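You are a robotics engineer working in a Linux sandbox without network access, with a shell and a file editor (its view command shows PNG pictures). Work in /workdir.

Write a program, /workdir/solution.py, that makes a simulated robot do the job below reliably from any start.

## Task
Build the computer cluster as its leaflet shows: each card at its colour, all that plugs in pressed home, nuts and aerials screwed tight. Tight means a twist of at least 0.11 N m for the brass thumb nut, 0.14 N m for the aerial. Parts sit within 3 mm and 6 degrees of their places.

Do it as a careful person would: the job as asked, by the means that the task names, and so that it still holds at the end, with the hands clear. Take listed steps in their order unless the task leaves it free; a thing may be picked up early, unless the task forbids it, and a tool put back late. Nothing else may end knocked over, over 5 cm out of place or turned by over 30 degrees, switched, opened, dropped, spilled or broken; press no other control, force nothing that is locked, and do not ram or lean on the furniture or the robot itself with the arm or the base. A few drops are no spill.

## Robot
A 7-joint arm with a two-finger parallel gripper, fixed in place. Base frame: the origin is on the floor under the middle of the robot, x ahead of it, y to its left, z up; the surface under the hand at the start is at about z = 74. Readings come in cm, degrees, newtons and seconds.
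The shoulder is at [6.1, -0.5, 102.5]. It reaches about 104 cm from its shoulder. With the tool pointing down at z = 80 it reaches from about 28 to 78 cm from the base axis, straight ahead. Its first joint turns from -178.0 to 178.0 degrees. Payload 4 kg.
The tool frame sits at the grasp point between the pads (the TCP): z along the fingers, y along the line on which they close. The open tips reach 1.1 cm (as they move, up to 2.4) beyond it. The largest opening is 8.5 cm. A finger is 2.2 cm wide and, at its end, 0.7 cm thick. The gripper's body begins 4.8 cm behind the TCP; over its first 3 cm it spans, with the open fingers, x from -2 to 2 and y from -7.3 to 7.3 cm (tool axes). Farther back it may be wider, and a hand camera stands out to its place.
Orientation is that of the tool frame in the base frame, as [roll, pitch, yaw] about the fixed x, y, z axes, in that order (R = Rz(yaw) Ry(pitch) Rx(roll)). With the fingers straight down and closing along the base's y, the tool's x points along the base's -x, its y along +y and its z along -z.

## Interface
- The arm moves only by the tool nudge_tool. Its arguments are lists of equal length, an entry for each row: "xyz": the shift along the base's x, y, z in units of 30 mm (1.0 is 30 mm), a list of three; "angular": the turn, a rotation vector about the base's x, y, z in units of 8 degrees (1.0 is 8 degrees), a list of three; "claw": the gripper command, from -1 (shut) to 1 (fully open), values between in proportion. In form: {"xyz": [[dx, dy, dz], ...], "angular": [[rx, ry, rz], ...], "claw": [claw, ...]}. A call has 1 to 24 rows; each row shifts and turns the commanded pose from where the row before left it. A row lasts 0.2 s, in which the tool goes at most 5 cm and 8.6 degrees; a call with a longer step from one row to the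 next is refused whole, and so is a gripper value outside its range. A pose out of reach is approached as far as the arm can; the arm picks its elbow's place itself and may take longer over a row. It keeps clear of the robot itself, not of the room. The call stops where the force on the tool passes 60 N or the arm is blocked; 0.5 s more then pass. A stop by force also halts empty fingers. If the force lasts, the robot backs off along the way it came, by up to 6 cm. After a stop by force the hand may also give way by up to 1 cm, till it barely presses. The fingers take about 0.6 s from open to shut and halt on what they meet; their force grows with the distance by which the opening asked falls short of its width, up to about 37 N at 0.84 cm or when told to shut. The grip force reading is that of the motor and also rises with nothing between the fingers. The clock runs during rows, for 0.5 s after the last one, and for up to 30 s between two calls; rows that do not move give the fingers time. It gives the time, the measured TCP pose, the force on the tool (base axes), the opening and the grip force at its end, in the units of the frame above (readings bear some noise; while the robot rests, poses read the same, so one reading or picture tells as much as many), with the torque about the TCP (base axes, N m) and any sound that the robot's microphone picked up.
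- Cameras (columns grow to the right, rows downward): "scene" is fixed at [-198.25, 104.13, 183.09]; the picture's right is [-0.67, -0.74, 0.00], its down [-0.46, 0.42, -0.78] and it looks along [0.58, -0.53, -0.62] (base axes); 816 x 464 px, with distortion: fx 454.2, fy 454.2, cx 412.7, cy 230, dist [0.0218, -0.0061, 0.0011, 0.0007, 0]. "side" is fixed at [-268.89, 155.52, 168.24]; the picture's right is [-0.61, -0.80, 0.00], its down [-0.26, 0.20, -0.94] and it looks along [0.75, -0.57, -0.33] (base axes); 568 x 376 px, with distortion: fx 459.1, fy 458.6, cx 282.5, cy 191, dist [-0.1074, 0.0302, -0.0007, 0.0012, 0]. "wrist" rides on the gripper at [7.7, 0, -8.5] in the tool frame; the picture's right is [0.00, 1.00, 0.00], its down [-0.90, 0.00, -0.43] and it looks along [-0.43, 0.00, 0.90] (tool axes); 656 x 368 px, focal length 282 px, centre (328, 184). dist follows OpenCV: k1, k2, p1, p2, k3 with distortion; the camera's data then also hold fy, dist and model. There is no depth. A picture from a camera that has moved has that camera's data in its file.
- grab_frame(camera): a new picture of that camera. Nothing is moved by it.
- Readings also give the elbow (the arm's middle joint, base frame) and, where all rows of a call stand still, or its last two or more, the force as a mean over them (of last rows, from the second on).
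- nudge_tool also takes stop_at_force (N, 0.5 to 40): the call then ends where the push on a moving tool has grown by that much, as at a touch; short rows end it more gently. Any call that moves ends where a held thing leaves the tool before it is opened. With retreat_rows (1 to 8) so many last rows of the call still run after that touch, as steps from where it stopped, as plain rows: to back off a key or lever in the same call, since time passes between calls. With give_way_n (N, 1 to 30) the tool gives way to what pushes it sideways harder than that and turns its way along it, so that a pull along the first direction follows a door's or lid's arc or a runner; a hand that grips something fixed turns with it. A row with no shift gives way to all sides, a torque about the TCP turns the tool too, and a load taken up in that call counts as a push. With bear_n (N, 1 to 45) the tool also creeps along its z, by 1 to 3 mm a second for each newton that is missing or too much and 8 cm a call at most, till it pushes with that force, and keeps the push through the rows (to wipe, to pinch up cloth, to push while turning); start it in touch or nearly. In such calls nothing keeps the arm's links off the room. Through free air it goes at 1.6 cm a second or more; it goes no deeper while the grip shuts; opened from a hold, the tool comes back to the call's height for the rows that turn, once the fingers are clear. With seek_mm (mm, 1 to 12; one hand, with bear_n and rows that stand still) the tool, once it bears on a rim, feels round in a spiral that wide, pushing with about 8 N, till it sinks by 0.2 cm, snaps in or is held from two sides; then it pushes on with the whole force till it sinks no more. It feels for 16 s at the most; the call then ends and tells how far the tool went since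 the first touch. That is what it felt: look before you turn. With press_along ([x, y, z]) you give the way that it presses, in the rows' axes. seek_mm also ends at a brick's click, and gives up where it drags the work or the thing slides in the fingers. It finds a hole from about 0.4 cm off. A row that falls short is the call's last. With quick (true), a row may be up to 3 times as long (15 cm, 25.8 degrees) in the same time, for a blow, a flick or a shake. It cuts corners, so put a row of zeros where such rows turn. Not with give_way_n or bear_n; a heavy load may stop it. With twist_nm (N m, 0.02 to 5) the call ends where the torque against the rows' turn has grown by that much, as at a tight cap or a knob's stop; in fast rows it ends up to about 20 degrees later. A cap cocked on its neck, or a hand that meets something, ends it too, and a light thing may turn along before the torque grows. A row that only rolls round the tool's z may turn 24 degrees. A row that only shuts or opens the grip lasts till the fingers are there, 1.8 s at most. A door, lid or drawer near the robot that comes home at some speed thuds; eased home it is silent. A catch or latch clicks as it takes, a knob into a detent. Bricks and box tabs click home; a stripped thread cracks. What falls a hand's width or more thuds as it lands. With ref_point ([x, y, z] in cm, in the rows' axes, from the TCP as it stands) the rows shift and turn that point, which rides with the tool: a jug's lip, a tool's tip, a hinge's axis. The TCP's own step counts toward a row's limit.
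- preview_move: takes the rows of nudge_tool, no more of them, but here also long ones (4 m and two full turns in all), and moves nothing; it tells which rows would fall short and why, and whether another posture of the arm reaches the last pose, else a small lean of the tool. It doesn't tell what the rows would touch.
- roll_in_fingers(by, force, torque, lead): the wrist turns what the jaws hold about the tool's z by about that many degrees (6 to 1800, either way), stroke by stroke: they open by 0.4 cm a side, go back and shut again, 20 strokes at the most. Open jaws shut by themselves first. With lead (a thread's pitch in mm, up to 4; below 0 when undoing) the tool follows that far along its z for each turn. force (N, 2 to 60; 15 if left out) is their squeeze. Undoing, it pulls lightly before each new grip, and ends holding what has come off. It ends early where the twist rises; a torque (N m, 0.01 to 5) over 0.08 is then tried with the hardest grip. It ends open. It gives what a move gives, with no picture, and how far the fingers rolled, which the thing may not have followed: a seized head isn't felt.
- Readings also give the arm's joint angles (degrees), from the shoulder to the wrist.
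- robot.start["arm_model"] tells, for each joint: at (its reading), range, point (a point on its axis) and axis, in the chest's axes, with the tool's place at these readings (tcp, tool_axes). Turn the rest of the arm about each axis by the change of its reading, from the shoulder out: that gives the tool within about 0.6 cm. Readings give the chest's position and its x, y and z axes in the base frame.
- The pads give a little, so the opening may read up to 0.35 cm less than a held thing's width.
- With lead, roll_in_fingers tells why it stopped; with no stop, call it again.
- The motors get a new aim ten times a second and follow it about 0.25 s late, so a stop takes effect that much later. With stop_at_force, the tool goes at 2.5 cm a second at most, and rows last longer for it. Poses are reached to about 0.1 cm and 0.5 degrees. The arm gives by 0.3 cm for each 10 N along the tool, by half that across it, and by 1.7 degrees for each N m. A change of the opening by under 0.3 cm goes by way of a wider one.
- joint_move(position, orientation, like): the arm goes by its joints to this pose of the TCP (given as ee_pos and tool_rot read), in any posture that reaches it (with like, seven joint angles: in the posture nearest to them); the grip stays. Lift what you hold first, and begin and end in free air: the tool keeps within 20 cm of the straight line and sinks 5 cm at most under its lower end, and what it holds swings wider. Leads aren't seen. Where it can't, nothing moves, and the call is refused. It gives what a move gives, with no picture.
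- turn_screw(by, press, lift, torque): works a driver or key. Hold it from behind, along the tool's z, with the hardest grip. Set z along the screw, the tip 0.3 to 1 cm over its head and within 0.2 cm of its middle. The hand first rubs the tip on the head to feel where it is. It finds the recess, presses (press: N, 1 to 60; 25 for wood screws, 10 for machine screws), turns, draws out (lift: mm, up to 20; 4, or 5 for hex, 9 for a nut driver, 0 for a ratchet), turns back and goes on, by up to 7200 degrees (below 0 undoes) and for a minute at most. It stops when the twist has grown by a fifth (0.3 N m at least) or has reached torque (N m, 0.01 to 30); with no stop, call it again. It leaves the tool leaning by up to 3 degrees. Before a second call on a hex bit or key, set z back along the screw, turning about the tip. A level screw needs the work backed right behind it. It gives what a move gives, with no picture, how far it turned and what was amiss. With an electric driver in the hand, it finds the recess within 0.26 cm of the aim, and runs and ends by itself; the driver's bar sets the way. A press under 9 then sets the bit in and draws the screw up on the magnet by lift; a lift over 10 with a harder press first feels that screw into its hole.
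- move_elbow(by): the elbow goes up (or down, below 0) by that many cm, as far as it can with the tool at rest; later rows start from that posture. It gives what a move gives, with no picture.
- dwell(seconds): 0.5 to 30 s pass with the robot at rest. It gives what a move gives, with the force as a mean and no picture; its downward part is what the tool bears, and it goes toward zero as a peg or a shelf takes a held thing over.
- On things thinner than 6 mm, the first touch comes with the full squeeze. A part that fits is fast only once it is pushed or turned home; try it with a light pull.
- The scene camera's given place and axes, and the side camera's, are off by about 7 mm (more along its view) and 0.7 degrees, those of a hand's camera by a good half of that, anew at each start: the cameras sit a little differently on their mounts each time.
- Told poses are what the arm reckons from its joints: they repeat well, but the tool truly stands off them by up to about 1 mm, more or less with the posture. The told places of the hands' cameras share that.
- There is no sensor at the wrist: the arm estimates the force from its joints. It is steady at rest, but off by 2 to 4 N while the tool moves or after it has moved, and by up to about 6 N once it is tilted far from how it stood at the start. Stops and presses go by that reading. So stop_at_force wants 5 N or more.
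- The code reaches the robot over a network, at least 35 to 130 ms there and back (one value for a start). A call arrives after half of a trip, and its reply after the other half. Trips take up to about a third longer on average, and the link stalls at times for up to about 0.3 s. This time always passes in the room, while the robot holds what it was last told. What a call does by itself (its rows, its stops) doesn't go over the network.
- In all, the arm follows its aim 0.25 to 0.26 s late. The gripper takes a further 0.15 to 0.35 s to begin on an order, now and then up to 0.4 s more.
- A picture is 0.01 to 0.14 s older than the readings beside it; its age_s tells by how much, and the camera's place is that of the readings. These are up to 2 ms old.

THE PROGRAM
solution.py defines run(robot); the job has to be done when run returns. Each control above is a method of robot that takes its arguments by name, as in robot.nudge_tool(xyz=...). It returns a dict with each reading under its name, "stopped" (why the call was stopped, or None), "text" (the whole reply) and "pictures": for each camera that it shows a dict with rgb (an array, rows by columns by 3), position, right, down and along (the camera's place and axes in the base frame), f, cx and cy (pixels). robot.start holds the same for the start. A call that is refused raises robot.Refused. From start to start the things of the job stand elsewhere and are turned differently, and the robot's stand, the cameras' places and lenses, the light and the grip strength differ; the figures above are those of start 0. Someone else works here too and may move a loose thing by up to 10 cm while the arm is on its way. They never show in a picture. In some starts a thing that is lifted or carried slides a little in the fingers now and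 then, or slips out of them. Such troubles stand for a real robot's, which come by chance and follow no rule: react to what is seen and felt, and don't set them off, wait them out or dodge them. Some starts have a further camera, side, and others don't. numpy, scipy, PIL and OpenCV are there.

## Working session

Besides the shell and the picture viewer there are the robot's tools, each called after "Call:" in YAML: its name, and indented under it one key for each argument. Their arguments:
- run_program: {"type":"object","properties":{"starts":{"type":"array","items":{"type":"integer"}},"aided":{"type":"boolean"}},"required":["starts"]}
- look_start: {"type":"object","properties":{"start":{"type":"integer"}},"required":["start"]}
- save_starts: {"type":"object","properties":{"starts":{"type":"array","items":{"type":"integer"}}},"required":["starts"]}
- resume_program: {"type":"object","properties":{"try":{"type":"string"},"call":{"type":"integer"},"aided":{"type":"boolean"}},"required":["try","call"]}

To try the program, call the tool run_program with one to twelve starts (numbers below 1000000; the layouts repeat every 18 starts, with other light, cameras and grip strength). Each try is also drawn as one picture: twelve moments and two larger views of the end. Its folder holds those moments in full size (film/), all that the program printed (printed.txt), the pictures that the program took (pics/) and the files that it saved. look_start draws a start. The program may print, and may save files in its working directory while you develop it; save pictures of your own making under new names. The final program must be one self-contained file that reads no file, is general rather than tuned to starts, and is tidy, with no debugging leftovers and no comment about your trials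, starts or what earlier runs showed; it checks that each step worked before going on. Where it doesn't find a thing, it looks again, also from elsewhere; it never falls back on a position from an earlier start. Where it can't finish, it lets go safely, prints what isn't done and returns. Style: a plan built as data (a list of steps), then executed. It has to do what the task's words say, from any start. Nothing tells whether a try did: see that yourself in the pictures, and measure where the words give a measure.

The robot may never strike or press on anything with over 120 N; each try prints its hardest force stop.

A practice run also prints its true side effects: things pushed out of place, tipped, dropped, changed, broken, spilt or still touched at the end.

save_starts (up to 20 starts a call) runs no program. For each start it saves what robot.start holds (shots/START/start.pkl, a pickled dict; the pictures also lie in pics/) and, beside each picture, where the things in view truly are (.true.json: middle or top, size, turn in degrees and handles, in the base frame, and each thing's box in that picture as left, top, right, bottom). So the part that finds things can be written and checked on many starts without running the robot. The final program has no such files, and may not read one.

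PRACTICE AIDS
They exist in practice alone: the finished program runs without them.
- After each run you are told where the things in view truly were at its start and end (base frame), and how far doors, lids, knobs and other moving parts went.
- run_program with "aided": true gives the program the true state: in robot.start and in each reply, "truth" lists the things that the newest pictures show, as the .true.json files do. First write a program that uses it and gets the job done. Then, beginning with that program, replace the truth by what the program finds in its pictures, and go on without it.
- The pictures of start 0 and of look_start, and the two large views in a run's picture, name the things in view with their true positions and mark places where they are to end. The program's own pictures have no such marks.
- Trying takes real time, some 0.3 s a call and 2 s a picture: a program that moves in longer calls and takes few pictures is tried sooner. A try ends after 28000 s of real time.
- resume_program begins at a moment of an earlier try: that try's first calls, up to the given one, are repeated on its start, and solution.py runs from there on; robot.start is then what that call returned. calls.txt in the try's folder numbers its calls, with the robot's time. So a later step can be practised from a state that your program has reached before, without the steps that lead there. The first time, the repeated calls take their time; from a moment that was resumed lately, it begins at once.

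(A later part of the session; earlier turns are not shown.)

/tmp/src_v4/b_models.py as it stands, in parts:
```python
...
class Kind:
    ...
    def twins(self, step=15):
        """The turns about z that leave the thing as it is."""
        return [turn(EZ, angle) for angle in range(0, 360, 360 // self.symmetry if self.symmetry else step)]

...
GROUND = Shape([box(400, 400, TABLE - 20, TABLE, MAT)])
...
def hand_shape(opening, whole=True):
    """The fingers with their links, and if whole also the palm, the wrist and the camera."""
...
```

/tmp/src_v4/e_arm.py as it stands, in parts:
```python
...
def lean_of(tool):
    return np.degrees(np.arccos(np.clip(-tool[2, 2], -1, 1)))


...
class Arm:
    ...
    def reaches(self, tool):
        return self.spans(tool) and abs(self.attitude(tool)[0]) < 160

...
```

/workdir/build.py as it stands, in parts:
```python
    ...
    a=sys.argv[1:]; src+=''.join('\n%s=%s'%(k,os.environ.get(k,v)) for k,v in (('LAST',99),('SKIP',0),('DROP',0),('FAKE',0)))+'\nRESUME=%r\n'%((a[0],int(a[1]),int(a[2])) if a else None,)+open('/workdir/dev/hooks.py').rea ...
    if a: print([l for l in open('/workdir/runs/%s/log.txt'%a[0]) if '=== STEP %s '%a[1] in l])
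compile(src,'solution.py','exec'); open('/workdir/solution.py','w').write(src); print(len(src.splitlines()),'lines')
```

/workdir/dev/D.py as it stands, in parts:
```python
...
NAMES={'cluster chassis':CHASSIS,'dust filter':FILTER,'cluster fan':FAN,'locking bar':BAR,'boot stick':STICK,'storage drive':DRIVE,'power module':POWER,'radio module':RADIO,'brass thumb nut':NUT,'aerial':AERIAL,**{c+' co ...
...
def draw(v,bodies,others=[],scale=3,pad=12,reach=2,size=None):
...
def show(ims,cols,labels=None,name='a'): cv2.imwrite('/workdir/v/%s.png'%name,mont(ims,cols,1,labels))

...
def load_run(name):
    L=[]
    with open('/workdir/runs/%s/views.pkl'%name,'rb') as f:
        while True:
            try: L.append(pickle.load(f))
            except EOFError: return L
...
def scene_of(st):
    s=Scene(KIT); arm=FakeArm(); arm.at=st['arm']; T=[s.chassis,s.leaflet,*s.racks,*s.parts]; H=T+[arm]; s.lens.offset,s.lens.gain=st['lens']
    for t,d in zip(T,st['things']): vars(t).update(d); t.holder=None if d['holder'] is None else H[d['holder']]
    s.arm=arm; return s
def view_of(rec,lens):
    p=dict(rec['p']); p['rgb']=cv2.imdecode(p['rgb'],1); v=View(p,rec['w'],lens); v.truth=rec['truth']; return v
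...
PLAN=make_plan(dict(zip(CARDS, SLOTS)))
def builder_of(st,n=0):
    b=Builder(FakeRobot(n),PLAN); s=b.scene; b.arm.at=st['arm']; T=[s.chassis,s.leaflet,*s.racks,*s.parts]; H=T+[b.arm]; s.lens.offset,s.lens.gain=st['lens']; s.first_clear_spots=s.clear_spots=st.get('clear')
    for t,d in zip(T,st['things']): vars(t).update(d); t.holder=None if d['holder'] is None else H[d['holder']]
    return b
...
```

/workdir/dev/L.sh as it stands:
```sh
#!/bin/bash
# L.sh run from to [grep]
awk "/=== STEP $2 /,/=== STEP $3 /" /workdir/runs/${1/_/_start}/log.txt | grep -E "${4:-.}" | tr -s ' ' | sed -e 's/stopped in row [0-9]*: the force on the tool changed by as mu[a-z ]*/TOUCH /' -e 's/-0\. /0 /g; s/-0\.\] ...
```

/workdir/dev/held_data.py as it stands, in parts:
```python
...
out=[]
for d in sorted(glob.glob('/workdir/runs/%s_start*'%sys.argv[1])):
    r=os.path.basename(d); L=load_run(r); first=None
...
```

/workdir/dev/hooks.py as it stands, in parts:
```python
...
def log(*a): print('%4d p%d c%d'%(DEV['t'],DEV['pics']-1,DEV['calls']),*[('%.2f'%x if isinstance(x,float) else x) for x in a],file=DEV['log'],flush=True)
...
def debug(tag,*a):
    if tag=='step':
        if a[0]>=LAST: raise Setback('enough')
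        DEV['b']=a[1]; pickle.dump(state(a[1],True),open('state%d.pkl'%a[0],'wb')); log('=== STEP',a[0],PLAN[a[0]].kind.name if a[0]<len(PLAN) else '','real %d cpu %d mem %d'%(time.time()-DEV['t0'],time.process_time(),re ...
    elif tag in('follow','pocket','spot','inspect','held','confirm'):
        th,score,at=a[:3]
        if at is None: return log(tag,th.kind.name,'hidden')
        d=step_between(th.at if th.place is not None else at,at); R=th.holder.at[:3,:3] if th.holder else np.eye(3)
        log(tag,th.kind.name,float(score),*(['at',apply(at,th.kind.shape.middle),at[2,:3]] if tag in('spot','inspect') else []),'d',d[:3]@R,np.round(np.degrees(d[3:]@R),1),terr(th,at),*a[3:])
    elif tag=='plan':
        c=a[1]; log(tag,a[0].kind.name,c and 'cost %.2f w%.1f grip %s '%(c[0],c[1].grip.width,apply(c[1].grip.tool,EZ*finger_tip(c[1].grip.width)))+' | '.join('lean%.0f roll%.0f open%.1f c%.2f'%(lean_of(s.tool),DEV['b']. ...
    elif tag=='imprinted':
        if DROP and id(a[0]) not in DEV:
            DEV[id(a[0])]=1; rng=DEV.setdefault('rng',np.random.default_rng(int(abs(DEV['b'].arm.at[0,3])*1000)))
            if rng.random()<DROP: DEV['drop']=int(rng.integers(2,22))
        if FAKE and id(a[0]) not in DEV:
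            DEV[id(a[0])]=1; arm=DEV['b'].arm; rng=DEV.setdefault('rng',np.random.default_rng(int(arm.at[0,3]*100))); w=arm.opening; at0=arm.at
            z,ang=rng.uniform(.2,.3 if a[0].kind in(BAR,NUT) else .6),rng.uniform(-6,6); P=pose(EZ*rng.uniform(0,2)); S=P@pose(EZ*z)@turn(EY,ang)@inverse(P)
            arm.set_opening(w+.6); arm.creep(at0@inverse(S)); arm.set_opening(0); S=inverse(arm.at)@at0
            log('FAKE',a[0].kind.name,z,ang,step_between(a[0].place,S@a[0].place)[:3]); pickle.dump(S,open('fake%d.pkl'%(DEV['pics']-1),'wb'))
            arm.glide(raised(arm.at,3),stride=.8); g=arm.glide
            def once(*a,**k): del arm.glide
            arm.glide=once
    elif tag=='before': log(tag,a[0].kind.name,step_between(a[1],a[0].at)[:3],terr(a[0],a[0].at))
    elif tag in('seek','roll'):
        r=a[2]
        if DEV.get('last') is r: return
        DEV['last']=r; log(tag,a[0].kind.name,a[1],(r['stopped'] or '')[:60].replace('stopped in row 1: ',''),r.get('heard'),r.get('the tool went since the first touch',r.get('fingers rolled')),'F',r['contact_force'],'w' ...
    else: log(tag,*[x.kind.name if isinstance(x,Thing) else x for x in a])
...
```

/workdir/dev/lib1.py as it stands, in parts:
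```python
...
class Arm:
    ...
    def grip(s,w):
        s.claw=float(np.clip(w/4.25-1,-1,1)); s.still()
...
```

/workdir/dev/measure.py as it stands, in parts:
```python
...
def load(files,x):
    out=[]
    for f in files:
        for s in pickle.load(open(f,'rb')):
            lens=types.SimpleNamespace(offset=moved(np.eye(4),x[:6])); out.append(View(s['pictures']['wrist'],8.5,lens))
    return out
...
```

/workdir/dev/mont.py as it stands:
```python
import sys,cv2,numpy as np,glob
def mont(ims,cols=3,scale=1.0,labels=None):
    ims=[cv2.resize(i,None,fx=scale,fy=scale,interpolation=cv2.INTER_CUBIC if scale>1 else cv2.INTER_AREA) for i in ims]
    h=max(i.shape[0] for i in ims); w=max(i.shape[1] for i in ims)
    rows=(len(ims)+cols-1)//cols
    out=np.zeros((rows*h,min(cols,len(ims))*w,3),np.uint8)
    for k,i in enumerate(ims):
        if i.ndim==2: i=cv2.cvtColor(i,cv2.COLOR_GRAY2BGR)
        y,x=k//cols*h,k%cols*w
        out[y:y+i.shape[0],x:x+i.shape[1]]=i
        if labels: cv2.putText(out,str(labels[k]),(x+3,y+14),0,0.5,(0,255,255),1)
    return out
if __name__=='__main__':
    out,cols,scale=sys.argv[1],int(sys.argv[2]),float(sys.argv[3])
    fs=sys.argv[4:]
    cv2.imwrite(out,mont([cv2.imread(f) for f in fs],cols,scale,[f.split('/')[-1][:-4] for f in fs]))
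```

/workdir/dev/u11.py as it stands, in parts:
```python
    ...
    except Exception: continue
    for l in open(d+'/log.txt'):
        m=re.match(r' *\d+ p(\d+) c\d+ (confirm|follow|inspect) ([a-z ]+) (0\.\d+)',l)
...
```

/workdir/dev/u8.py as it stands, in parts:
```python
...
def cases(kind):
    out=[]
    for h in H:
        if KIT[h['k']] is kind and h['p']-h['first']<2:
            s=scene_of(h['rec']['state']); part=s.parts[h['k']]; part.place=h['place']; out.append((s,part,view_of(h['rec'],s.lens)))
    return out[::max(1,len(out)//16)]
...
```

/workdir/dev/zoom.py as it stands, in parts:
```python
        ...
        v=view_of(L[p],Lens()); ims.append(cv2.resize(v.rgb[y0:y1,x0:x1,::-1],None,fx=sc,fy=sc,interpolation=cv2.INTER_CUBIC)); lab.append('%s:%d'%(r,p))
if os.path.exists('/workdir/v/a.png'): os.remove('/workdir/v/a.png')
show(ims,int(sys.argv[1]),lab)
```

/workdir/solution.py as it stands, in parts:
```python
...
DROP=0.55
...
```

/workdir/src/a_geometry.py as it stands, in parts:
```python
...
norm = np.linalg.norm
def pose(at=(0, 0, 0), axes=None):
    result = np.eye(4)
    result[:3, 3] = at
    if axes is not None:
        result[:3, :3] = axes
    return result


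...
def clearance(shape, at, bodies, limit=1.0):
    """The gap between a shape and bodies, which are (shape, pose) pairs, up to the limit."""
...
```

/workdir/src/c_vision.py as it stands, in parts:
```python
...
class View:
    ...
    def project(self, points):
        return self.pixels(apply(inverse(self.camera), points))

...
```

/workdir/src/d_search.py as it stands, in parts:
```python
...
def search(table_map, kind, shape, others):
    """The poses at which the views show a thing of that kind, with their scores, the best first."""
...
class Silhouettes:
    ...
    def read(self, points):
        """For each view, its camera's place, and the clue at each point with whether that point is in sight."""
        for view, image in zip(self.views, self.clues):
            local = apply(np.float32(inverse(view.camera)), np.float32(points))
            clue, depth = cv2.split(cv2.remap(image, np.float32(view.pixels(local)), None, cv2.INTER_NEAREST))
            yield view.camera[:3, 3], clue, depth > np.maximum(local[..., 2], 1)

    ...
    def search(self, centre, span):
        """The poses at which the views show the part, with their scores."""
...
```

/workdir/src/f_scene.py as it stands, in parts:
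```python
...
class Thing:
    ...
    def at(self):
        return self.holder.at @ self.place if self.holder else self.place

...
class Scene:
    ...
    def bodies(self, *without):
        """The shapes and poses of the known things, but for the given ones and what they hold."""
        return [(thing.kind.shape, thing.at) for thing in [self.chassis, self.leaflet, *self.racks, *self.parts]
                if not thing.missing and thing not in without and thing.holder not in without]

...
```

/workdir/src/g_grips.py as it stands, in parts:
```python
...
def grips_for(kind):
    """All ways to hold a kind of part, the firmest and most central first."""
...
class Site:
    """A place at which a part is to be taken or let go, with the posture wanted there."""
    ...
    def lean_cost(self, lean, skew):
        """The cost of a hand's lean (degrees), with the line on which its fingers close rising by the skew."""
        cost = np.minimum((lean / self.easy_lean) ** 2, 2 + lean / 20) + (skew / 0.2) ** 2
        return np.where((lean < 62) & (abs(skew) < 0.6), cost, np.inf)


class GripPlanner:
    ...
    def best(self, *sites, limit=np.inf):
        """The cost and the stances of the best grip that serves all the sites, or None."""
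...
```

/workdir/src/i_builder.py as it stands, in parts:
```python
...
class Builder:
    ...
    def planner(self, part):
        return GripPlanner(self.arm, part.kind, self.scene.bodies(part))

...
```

```bash
cd /workdir && rm -rf runs/01[67]*/pics && cat >> dev/hooks.py <<'E'
if DROP:
    import builtins
    def print(*a,**k):
        if 'file' in k or 'SKIP' in str(a[0]): builtins.print(*a,**k)
E
cd dev && cat > sb.py <<'E'
from D import *
import re
# sb.py batch pattern : first such setback per step, with the last view and the believed pose
ims=[];lab=[];cases=[]
for d in sorted(glob.glob('/workdir/runs/%s_start*'%sys.argv[1])):
    L=None; lines=open(d+'/log.txt').read().splitlines(); seen=set()
    for i,l in enumerate(lines):
        if '=== STEP' in l: n=int(l.split()[5])
        if 'SETBACK' in l and re.search(sys.argv[2],l) and PLAN[n].kind not in seen:
            seen.add(PLAN[n].kind); L=L or load_run(os.path.basename(d)); p=int(l.split()[1][1:]); ins=[x for x in lines[:i] if ' inspect ' in x][-1]
            s=scene_of(L[min(p+1,len(L)-1)]['state']); v=view_of(L[p],s.lens)
            m=np.array(re.search(r'at \[(.*?)\]',ins)[1].split(),float); P=[q for q in s.parts if q.kind.name in l and q.place is not None]
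            if not P: continue
            part=min(P,key=lambda q:norm(q.middle-m)); tag='%s:%d'%(d.split('start')[1],n)
            print(tag,re.sub(r' +',' ',re.sub(r'\] d \[.*?\] \[.*?\]',']',ins)).split(' inspect ')[1][:105],'p%d'%p)
            cases.append((os.path.basename(d),n,p,s.parts.index(part),L[min(p+1,len(L)-1)]['state']))
            ims.append(draw(v,[(part.kind.shape,part.at)],s.bodies(part),pad=40,size=(325,260))); lab.append(tag)
if os.path.exists('/workdir/v/a.png'): os.remove('/workdir/v/a.png')
show(ims,4,lab); pickle.dump(cases,open('/workdir/data/cases.pkl','wb'))
E
python sb.py 017 'no grip'; cp ../data/cases.pkl ../data/nogrip017.pkl
```

```text
100:8 green card 0.47 at [27.48 62.46 75.55] [ 0.98 0.01 -0.17] ERR [0.08 0.06 0.05] yaw3 tilt100/100 [0.32 0.4 p224
100:9 blue card 0.53 at [39.43 67.65 74.97] [-1. -0.05 -0.02] ERR [0.03 0.05 0.07] yaw3 tilt91/91 [0.43 0.46 0. p239
100:11 thumb nut 0.46 at [36.16 34.42 74.63] [0. 0. 1.] ERR [-0.04 0.12 0.03] yaw2 tilt0/0 [0.45 0.39 0.46] p254
100:13 boot stick 0.58 at [42.25 83.05 74.39] [-1. -0. 0.] ERR [ 0.05 -0.05 -0.01] yaw-0 tilt90/90 [0.22 0.58] p277
101:4 drive 0.68 at [58.5 28.38 78.22] [ 0.01 -0. 1. ] ERR [ 0. -0.02 -0.08] yaw-0 tilt0/0 [0.68 0.4 0.15 0.15] p123
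101:6 red card 0.55 at [22.27 62.8 77.03] [-0.77 0. 0.64] ERR [-0.13 -0.1 -0.07] yaw1 tilt50/50 [0.55 0.48 0.55 p147
102:13 boot stick 0.30 at [55.89 69.66 75.68] [ 0. -0. 1.] ERR [18.79 37.36 -0.22] yaw-86 tilt0/90 [0.05 0.3 ] p198
103:8 green card 0.61 at [47.68 55.07 75.96] [ 0.83 -0.56 0.06] ERR [-0.02 -0.23 -0.14] yaw-0 tilt87/86 [0.61 0 p155
103:10 locking bar 0.71 at [47.78 39.2 83.94] [ 0. 0.74 -0.67] ERR [-0.02 -0.1 -0.06] yaw-0 tilt132/0 [0.61 0.71 p186
103:17 aerial 0.64 at [58.47 62.21 74.54] [ 0.58 0.81 -0.04] [0.48 0.44 0.64 0.56] p242
107:2 dust filter 0.58 at [41.49 47.77 77.96] [ 0.4 -0.92 -0.01] ERR [-0.01 -0.03 0.06] yaw-0 tilt91/90 [0.57 0 p46
107:3 fan 0.52 at [75.02 28.68 74.98] [-1. 0. -0.] ERR [-0.08 -0.02 -0.02] yaw46 tilt90/90 [0.51 0.52] p63
107:7 yellow card 0.57 at [19.23 73.25 75.3 ] [-0.96 0. 0.26] ERR [ 0.03 -0.05 0. ] yaw1 tilt75/75 [0.55 0.5 0. p113
108:3 fan 0.62 at [58.16 62.59 77.28] [-0.77 -0.25 -0.58] ERR [22.46 8.89 -1.22] yaw-85 tilt126/11 [0.4 0.4 0.6 p82
```

View /workdir/v/a.png

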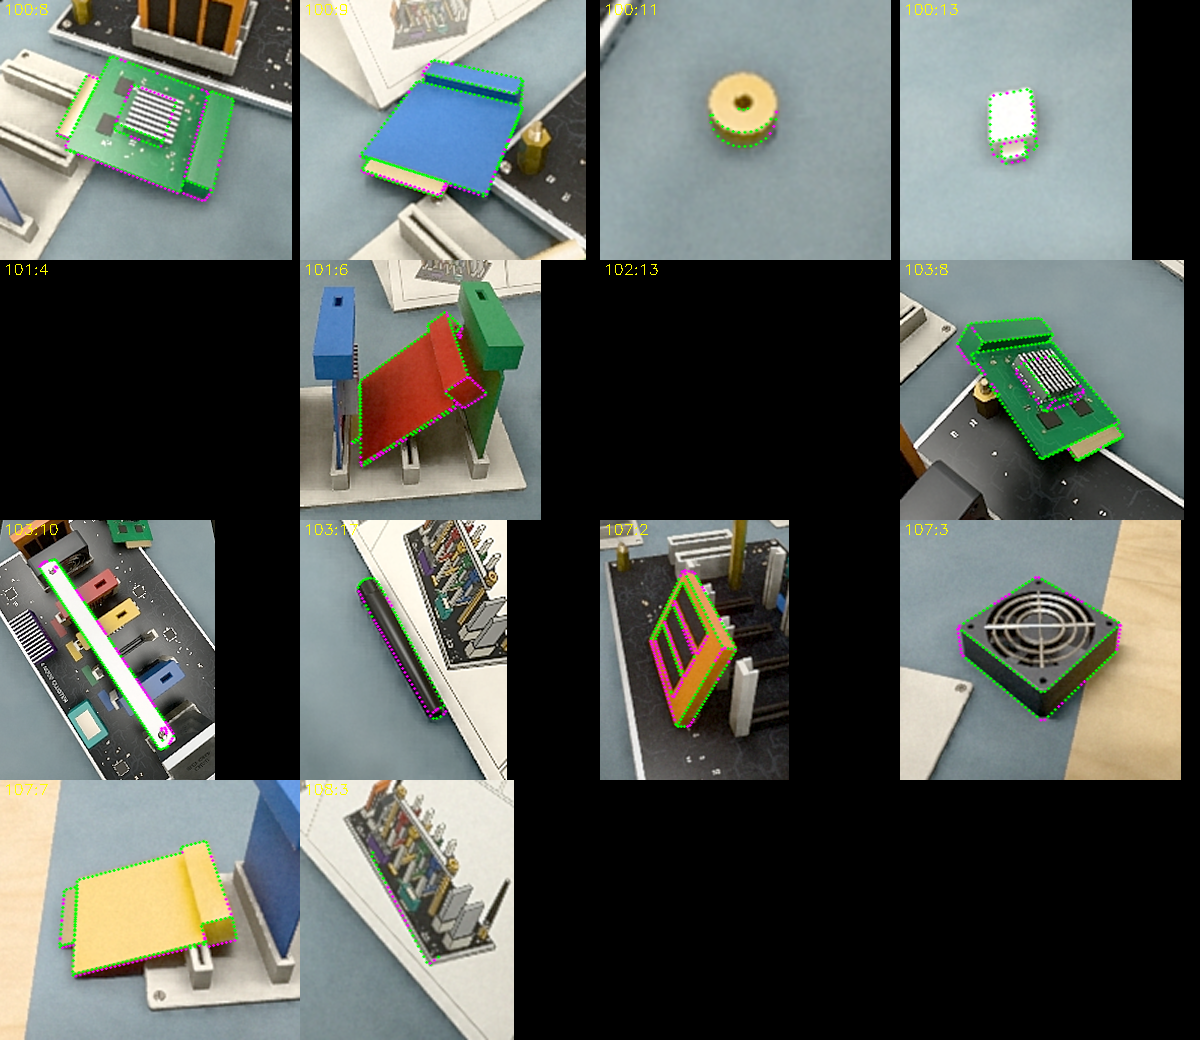

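```bash
cd /workdir/dev && cat > u15.py <<'E'
from D import *
import collections
for r,n,p,k,st in pickle.load(open('/workdir/data/%s.pkl'%sys.argv[1],'rb')):
    b=builder_of(st,int(r.split('start')[1])); s=b.scene; part=s.parts[k]; C=collections.Counter()
    if c:=b.planner(part).best(Site(part.at)): print(r[9:],n,'OK %.1f lean %.0f w%.1f'%(c[0],lean_of(c[1].tool),c[1].grip.width)); continue
    T=[t for t in [s.chassis,s.leaflet,*s.racks,*s.parts] if not t.missing and t is not part]
    for g in grips_for(part.kind)[::3]:
        for tw in part.kind.twins(90):
            tool=part.at@tw@g.tool; h=hand_shape(round(g.width,1))
            if Site(part.at).lean_cost(lean_of(tool),tool[2,1])==np.inf: continue
            if clearance(h,tool,[(GROUND,pose())])<.08: C['ground']+=1
            elif clearance(h,tool,[(part.kind.shape,part.at@tw)])<-.1: C['self']+=1
            elif not b.arm.reaches(tool): C['reach']+=1
            else: C['+'.join(t.kind.name for t in T if clearance(hand_shape(round(g.width+.5,1)),tool,[(t.kind.shape,t.at)])<.08)]+=1
    print(r[9:],n,part.kind.name,dict(C))
E
python u15.py nogrip017; cd ..; dev/L.sh 017_104 0 1 | head -12; grep -E 'spot (power|thumb)' runs/017_start10[04]/log.txt | tr -s ' ' | cut -c1-200; dev/L.sh 017_104 4 5 | grep -v -E 'pocket|imprint|follow' | head -20
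```

```text
100 8 green card {'ground': 21, 'self': 10, 'reach': 1, 'chassis+boot stick': 1, 'chassis': 2, 'chassis+dust filter': 1}
100 9 blue card {'ground': 31, 'self': 5, 'reach': 8}
100 11 thumb nut {'': 179, 'ground': 336, 'locking bar': 2, 'yellow card+locking bar': 3, 'reach': 6, 'chassis+yellow card+locking bar': 2, 'drive': 5, 'chassis+red card+yellow card': 1, 'chassis+drive': 1, 'chassis+red card+yellow card+locking bar': 3, 'chassis+radio module+red card+yellow card+locking bar': 1, 'chassis+radio module+drive': 1}
100 13 boot stick {'ground': 95, 'reach': 21, 'leaflet': 2}
101 4 drive {'': 232, 'reach': 289, 'aerial': 60, 'drive rack+drive': 6, 'drive rack+aerial': 27, 'self': 90, 'aerial rack+aerial': 3, 'drive rack': 41, 'ground': 48, 'drive rack+drive+aerial': 3, 'drive+aerial': 1, 'chassis': 1, 'chassis+drive rack': 3}
101 6 red card {'self': 20, 'chassis+fan+green card': 2, 'green card': 20, 'dust filter+fan+green card': 1, 'fan+green card': 2, 'reach': 2, '': 1}
102 13 boot stick {'reach': 251, 'leaflet': 27, 'ground': 34}
103 8 green card {'ground': 28, 'reach': 2}
103 10 locking bar {}
103 17 aerial {'ground': 99}
107 2 dust filter {'chassis': 385, 'chassis+green card': 5, 'self': 17, 'ground': 11}
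107 3 fan {'ground': 68, 'reach': 47}
107 7 yellow card {'ground': 4, 'self': 19, 'green card+blue card': 8, 'blue card': 5, 'reach': 5, 'card rack+green card+blue card': 1}
108 3 fan {'reach': 65, 'ground': 15, 'self': 2, 'leaflet': 29}
 52 p13 === STEP 0 power module real 139 cpu 28 mem 258
 52 p13 reach [0. 0. 0. 0. 0. 0.]
 52 p13 === STEP 0 power module real 139 cpu 28 mem 258
 83 p15 inspect power module .23 at [74.8 5.17 75.68] [0. 0 1.] d [.1 .07 0] [0 0. 2.5] ERR [.2 .07 -.02] yaw0 tilt0/0 [.23 .22]
 94 p19 pocket power module .02 d [0. -.02 0.] [0. .1 0] ERR [-26.21 3.19 .44] yaw7 tilt0/0
 101 p21 inspect power module .23 at [74.71 5.17 75.68] [0. 0. 1.] d [0 0 0.] [0. 0. -.2] ERR [.11 .07 -.02] yaw-1 tilt0/0 [.23 .23]
 126 p30 pocket power module .02 d [-.03 -.11 0.] [.1 -.7 0] ERR [-26.32 3.16 .44] yaw7 tilt1/0
 137 p32 inspect power module .25 at [74.59 5.06 75.68] [0. 0. 1.] d [0 0 0.] [0 0. 0] ERR [-.01 -.04 -.02] yaw-2 tilt0/0 [.24 .25]
 164 p41 pocket power module .02 d [0 -.06 0.] [0. 0 .1] ERR [-26.25 3.16 .44] yaw7 tilt0/0
 177 p43 inspect power module .23 at [74.67 5.07 75.67] [0. 0. 1.] d [0. .01 0] [0 0. .2] ERR [.07 -.03 -.03] yaw-1 tilt0/0 [.22 .23]
 177 p43 SETBACK power module the power module was not found
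 188 p47 pocket power module .01 d [.01 -.03 0.] [0. .2 0] ERR [-26.21 3.17 .44] yaw7 tilt0/0
runs/017_start100/log.txt: 52 p13 c30 spot power module 0.43 at [43.12 29.8 75.67] [-0. 0. 1.] d [0. 0. 0.] [0. 0. 0.] ERR [ 0.02 0.1 -0.03] yaw-0 tilt0/0
runs/017_start100/log.txt: 52 p13 c30 spot thumb nut 0.58 at [36.26 34.42 74.63] [-0. -0. 1.] d [0. 0. 0.] [0. 0. 0.] ERR [0.06 0.12 0.03] yaw2 tilt0/0
runs/017_start100/log.txt: 52 p13 c30 spot thumb nut 0.61 at [36.26 34.39 74.63] [ 0. -0. 1.] d [0. 0. 0.] [0. 0. 0.] ERR [0.06 0.09 0.03] yaw9 tilt0/0
runs/017_start104/log.txt: 52 p13 c30 spot power module 0.25 at [74.77 5.16 75.68] [0. 0. 1.] d [0. 0. 0.] [0. 0. 0.] ERR [ 0.17 0.06 -0.02] yaw1 tilt0/0
runs/017_start104/log.txt: 52 p13 c30 spot thumb nut 0.62 at [22.07 33.81 74.63] [ 0. -0. 1.] d [0. 0. 0.] [0. 0. 0.] 
runs/017_start104/log.txt: 52 p13 c30 spot thumb nut 0.57 at [43.29 8.97 74.64] [0. 0. 1.] d [0. 0. 0.] [0. 0. 0.] 
 779 p170 === STEP 4 drive real 1027 cpu 127 mem 258
 779 p170 plan drive cost .51 w0.8 grip [0. 0 6.] lean0 roll25 open2.6 c0.05 | lean0 roll17 open2.6 c0.00 goal [51.26 23.84]
 790 p171 gripped drive .80 .79
 793 p172 DROPPED [54.17, 23.35, 93.85]
 793 p172 SETBACK drive DROPPED
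 824 p179 inspect drive .55 at [63.15 21.16 78.29] [-.01 -.01 -1.] d [-.01 .03 8.19] [-120.3 -132.9 -.5] ERR [.05 .16 -.01] yaw-0 tilt179/0 [.33 .55 .36 .55]
 824 p179 plan drive cost 5.19 w0.8 grip [0 -.77 1.12] lean45 roll42 open1.3 c2.95 | lean45 roll43 open2.6 c1.68 [0. 1. 0.] [19.64 48.65]
 846 p180 gripped drive .80 .79
 854 p182 held drive .13 d [.01 0. -.08] [0 .6 0] ERR [-.18 .15 -.18] yaw0 tilt90/90
 860 p183 held drive .17 d [-.01 0. 0.] [0. -.9 0.] ERR [-.15 .12 -.06] yaw0 tilt90/90
 861 p183 before drive [.02 .03 1.66] ERR [-.18 .13 -.14] yaw0 tilt90/90
 877 p186 inspect drive .50 at [22.71 45.77 76.71] [0. 1. 0.] d [0 0 0.] [0 0 0.] ERR [.11 .07 .01] yaw0 tilt90/90 [.5]
 877 p186 plan drive cost 9.30 w0.8 grip [0 .18 4.08] lean45 roll94 open2.6 c3.74 | lean45 roll-149 open2.6 c4.54 goal [51.26 23.84]
 890 p187 gripped drive .80 .79
 903 p189 held drive .26 d [-.05 0 .11] [0. -.6 0] ERR [.07 .16 -.09] yaw0 tilt0/179
 908 p190 held drive .41 d [.07 .03 -.04] [-.1 .9 .1] ERR [.08 .12 -.1] yaw-0 tilt1/179
 910 p190 before drive [.02 .02 2.82] ERR [-.01 .19 -.07] yaw0 tilt1/179
 912 p190 seek drive [-.01 .03 1.97] TOUCH - - F [-.5, -1.0, 2.7] w .79 j7 -21.30 ERR [.05 .08 -.12] yaw0 tilt0/179
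 915 p190 seek drive [-.02 -.02 -.13] it sank and bears again, or is held from t - [-.07, -.08, -2.09] F [-1.1, -.9, 4.2] w .79 j7 -17.20 ERR [.08 .1 -.12] yaw0 tilt1/180
 917 p190 seek drive [.03 .03 -.14] - - F [-2.9, -3.0, 19.7] w .79 j7 -16.70 ERR [.02 .13 -.03] yaw0 tilt1/180
```

```bash
cd /workdir/dev && cat > nf.py <<'E'
from D import *
import re
# nf.py cols run:step[:k] ... : view k after the last drop of that step, cropped round the true place if known
ims=[];lab=[]
for a in sys.argv[2:]:
    f=a.split(':'); r=f[0].replace('_','_start'); n=int(f[1]); L=load_run(r); txt=open('/workdir/runs/%s/log.txt'%r).read().split('=== STEP %d '%n)[-1].split('=== STEP')[0]
    l=[x for x in txt.splitlines() if 'SETBACK' in x and ('DROPPED' in x or 'left the tool' in x)][-1]; p=int(l.split()[1][1:])
    k=PLAN[n].kind; s=scene_of(L[p+1]['state']); known=[q.middle for q in s.parts if q.kind is k and not q.missing]
    T=[(i,t) for i in range(p+1,min(p+40,len(L))) for t in L[i]['truth'] if NAMES.get(t['name']) is k and all(norm(m-t['centre'])>1 for m in known)]
    print(a,k.name,'p',p,'hand',L[p+1]['state']['things'][7+[q.missing and q.kind is k for q in s.parts].index(True)]['place'][:2,3],T and (T[0][0],T[0][1]['centre'],T[0][1]['tilt']))
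    v=view_of(L[p+(int(f[2]) if len(f)>2 else 1)],s.lens); im=np.ascontiguousarray(v.rgb[...,::-1])
    if T: cv2.circle(im,tuple(np.int32(v.project(np.array(T[0][1]['centre']))).tolist()),45,(0,0,255),1)
    ims.append(cv2.resize(im[:300][::-1,::-1],None,fx=.72,fy=.72,interpolation=cv2.INTER_AREA)); lab.append(a)
os.remove('/workdir/v/a.png'); show(ims,int(sys.argv[1]),lab)
E
python nf.py 3 017_101:4 017_102:13 017_102:17 017_104:17 017_106:18 017_108:3 017_108:13 017_104:4 017_104:4:2
```

```text
017_101:4 drive p 73 hand [55.653 31.233] (74, [59.0, 34.6, 78.0], 114)
017_102:13 boot stick p 182 hand [39.213 37.654] (183, [37.1, 32.3, 75.9], 90)
017_102:17 aerial p 260 hand [44.49  37.023] []
017_104:17 aerial p 386 hand [48.635 30.752] []
017_106:18 aerial p 253 hand [41.262 38.436] []
017_108:3 fan p 53 hand [36.045 53.785] (54, [35.7, 53.7, 78.5], 11)
017_108:13 boot stick p 309 hand [40.21  50.119] (310, [41.7, 46.8, 83.2], 113)
017_104:4 drive p 172 hand [54.175 23.366] (173, [63.1, 21.0, 78.3], 0)
017_104:4:2 drive p 172 hand [54.175 23.366] (173, [63.1, 21.0, 78.3], 0)
```

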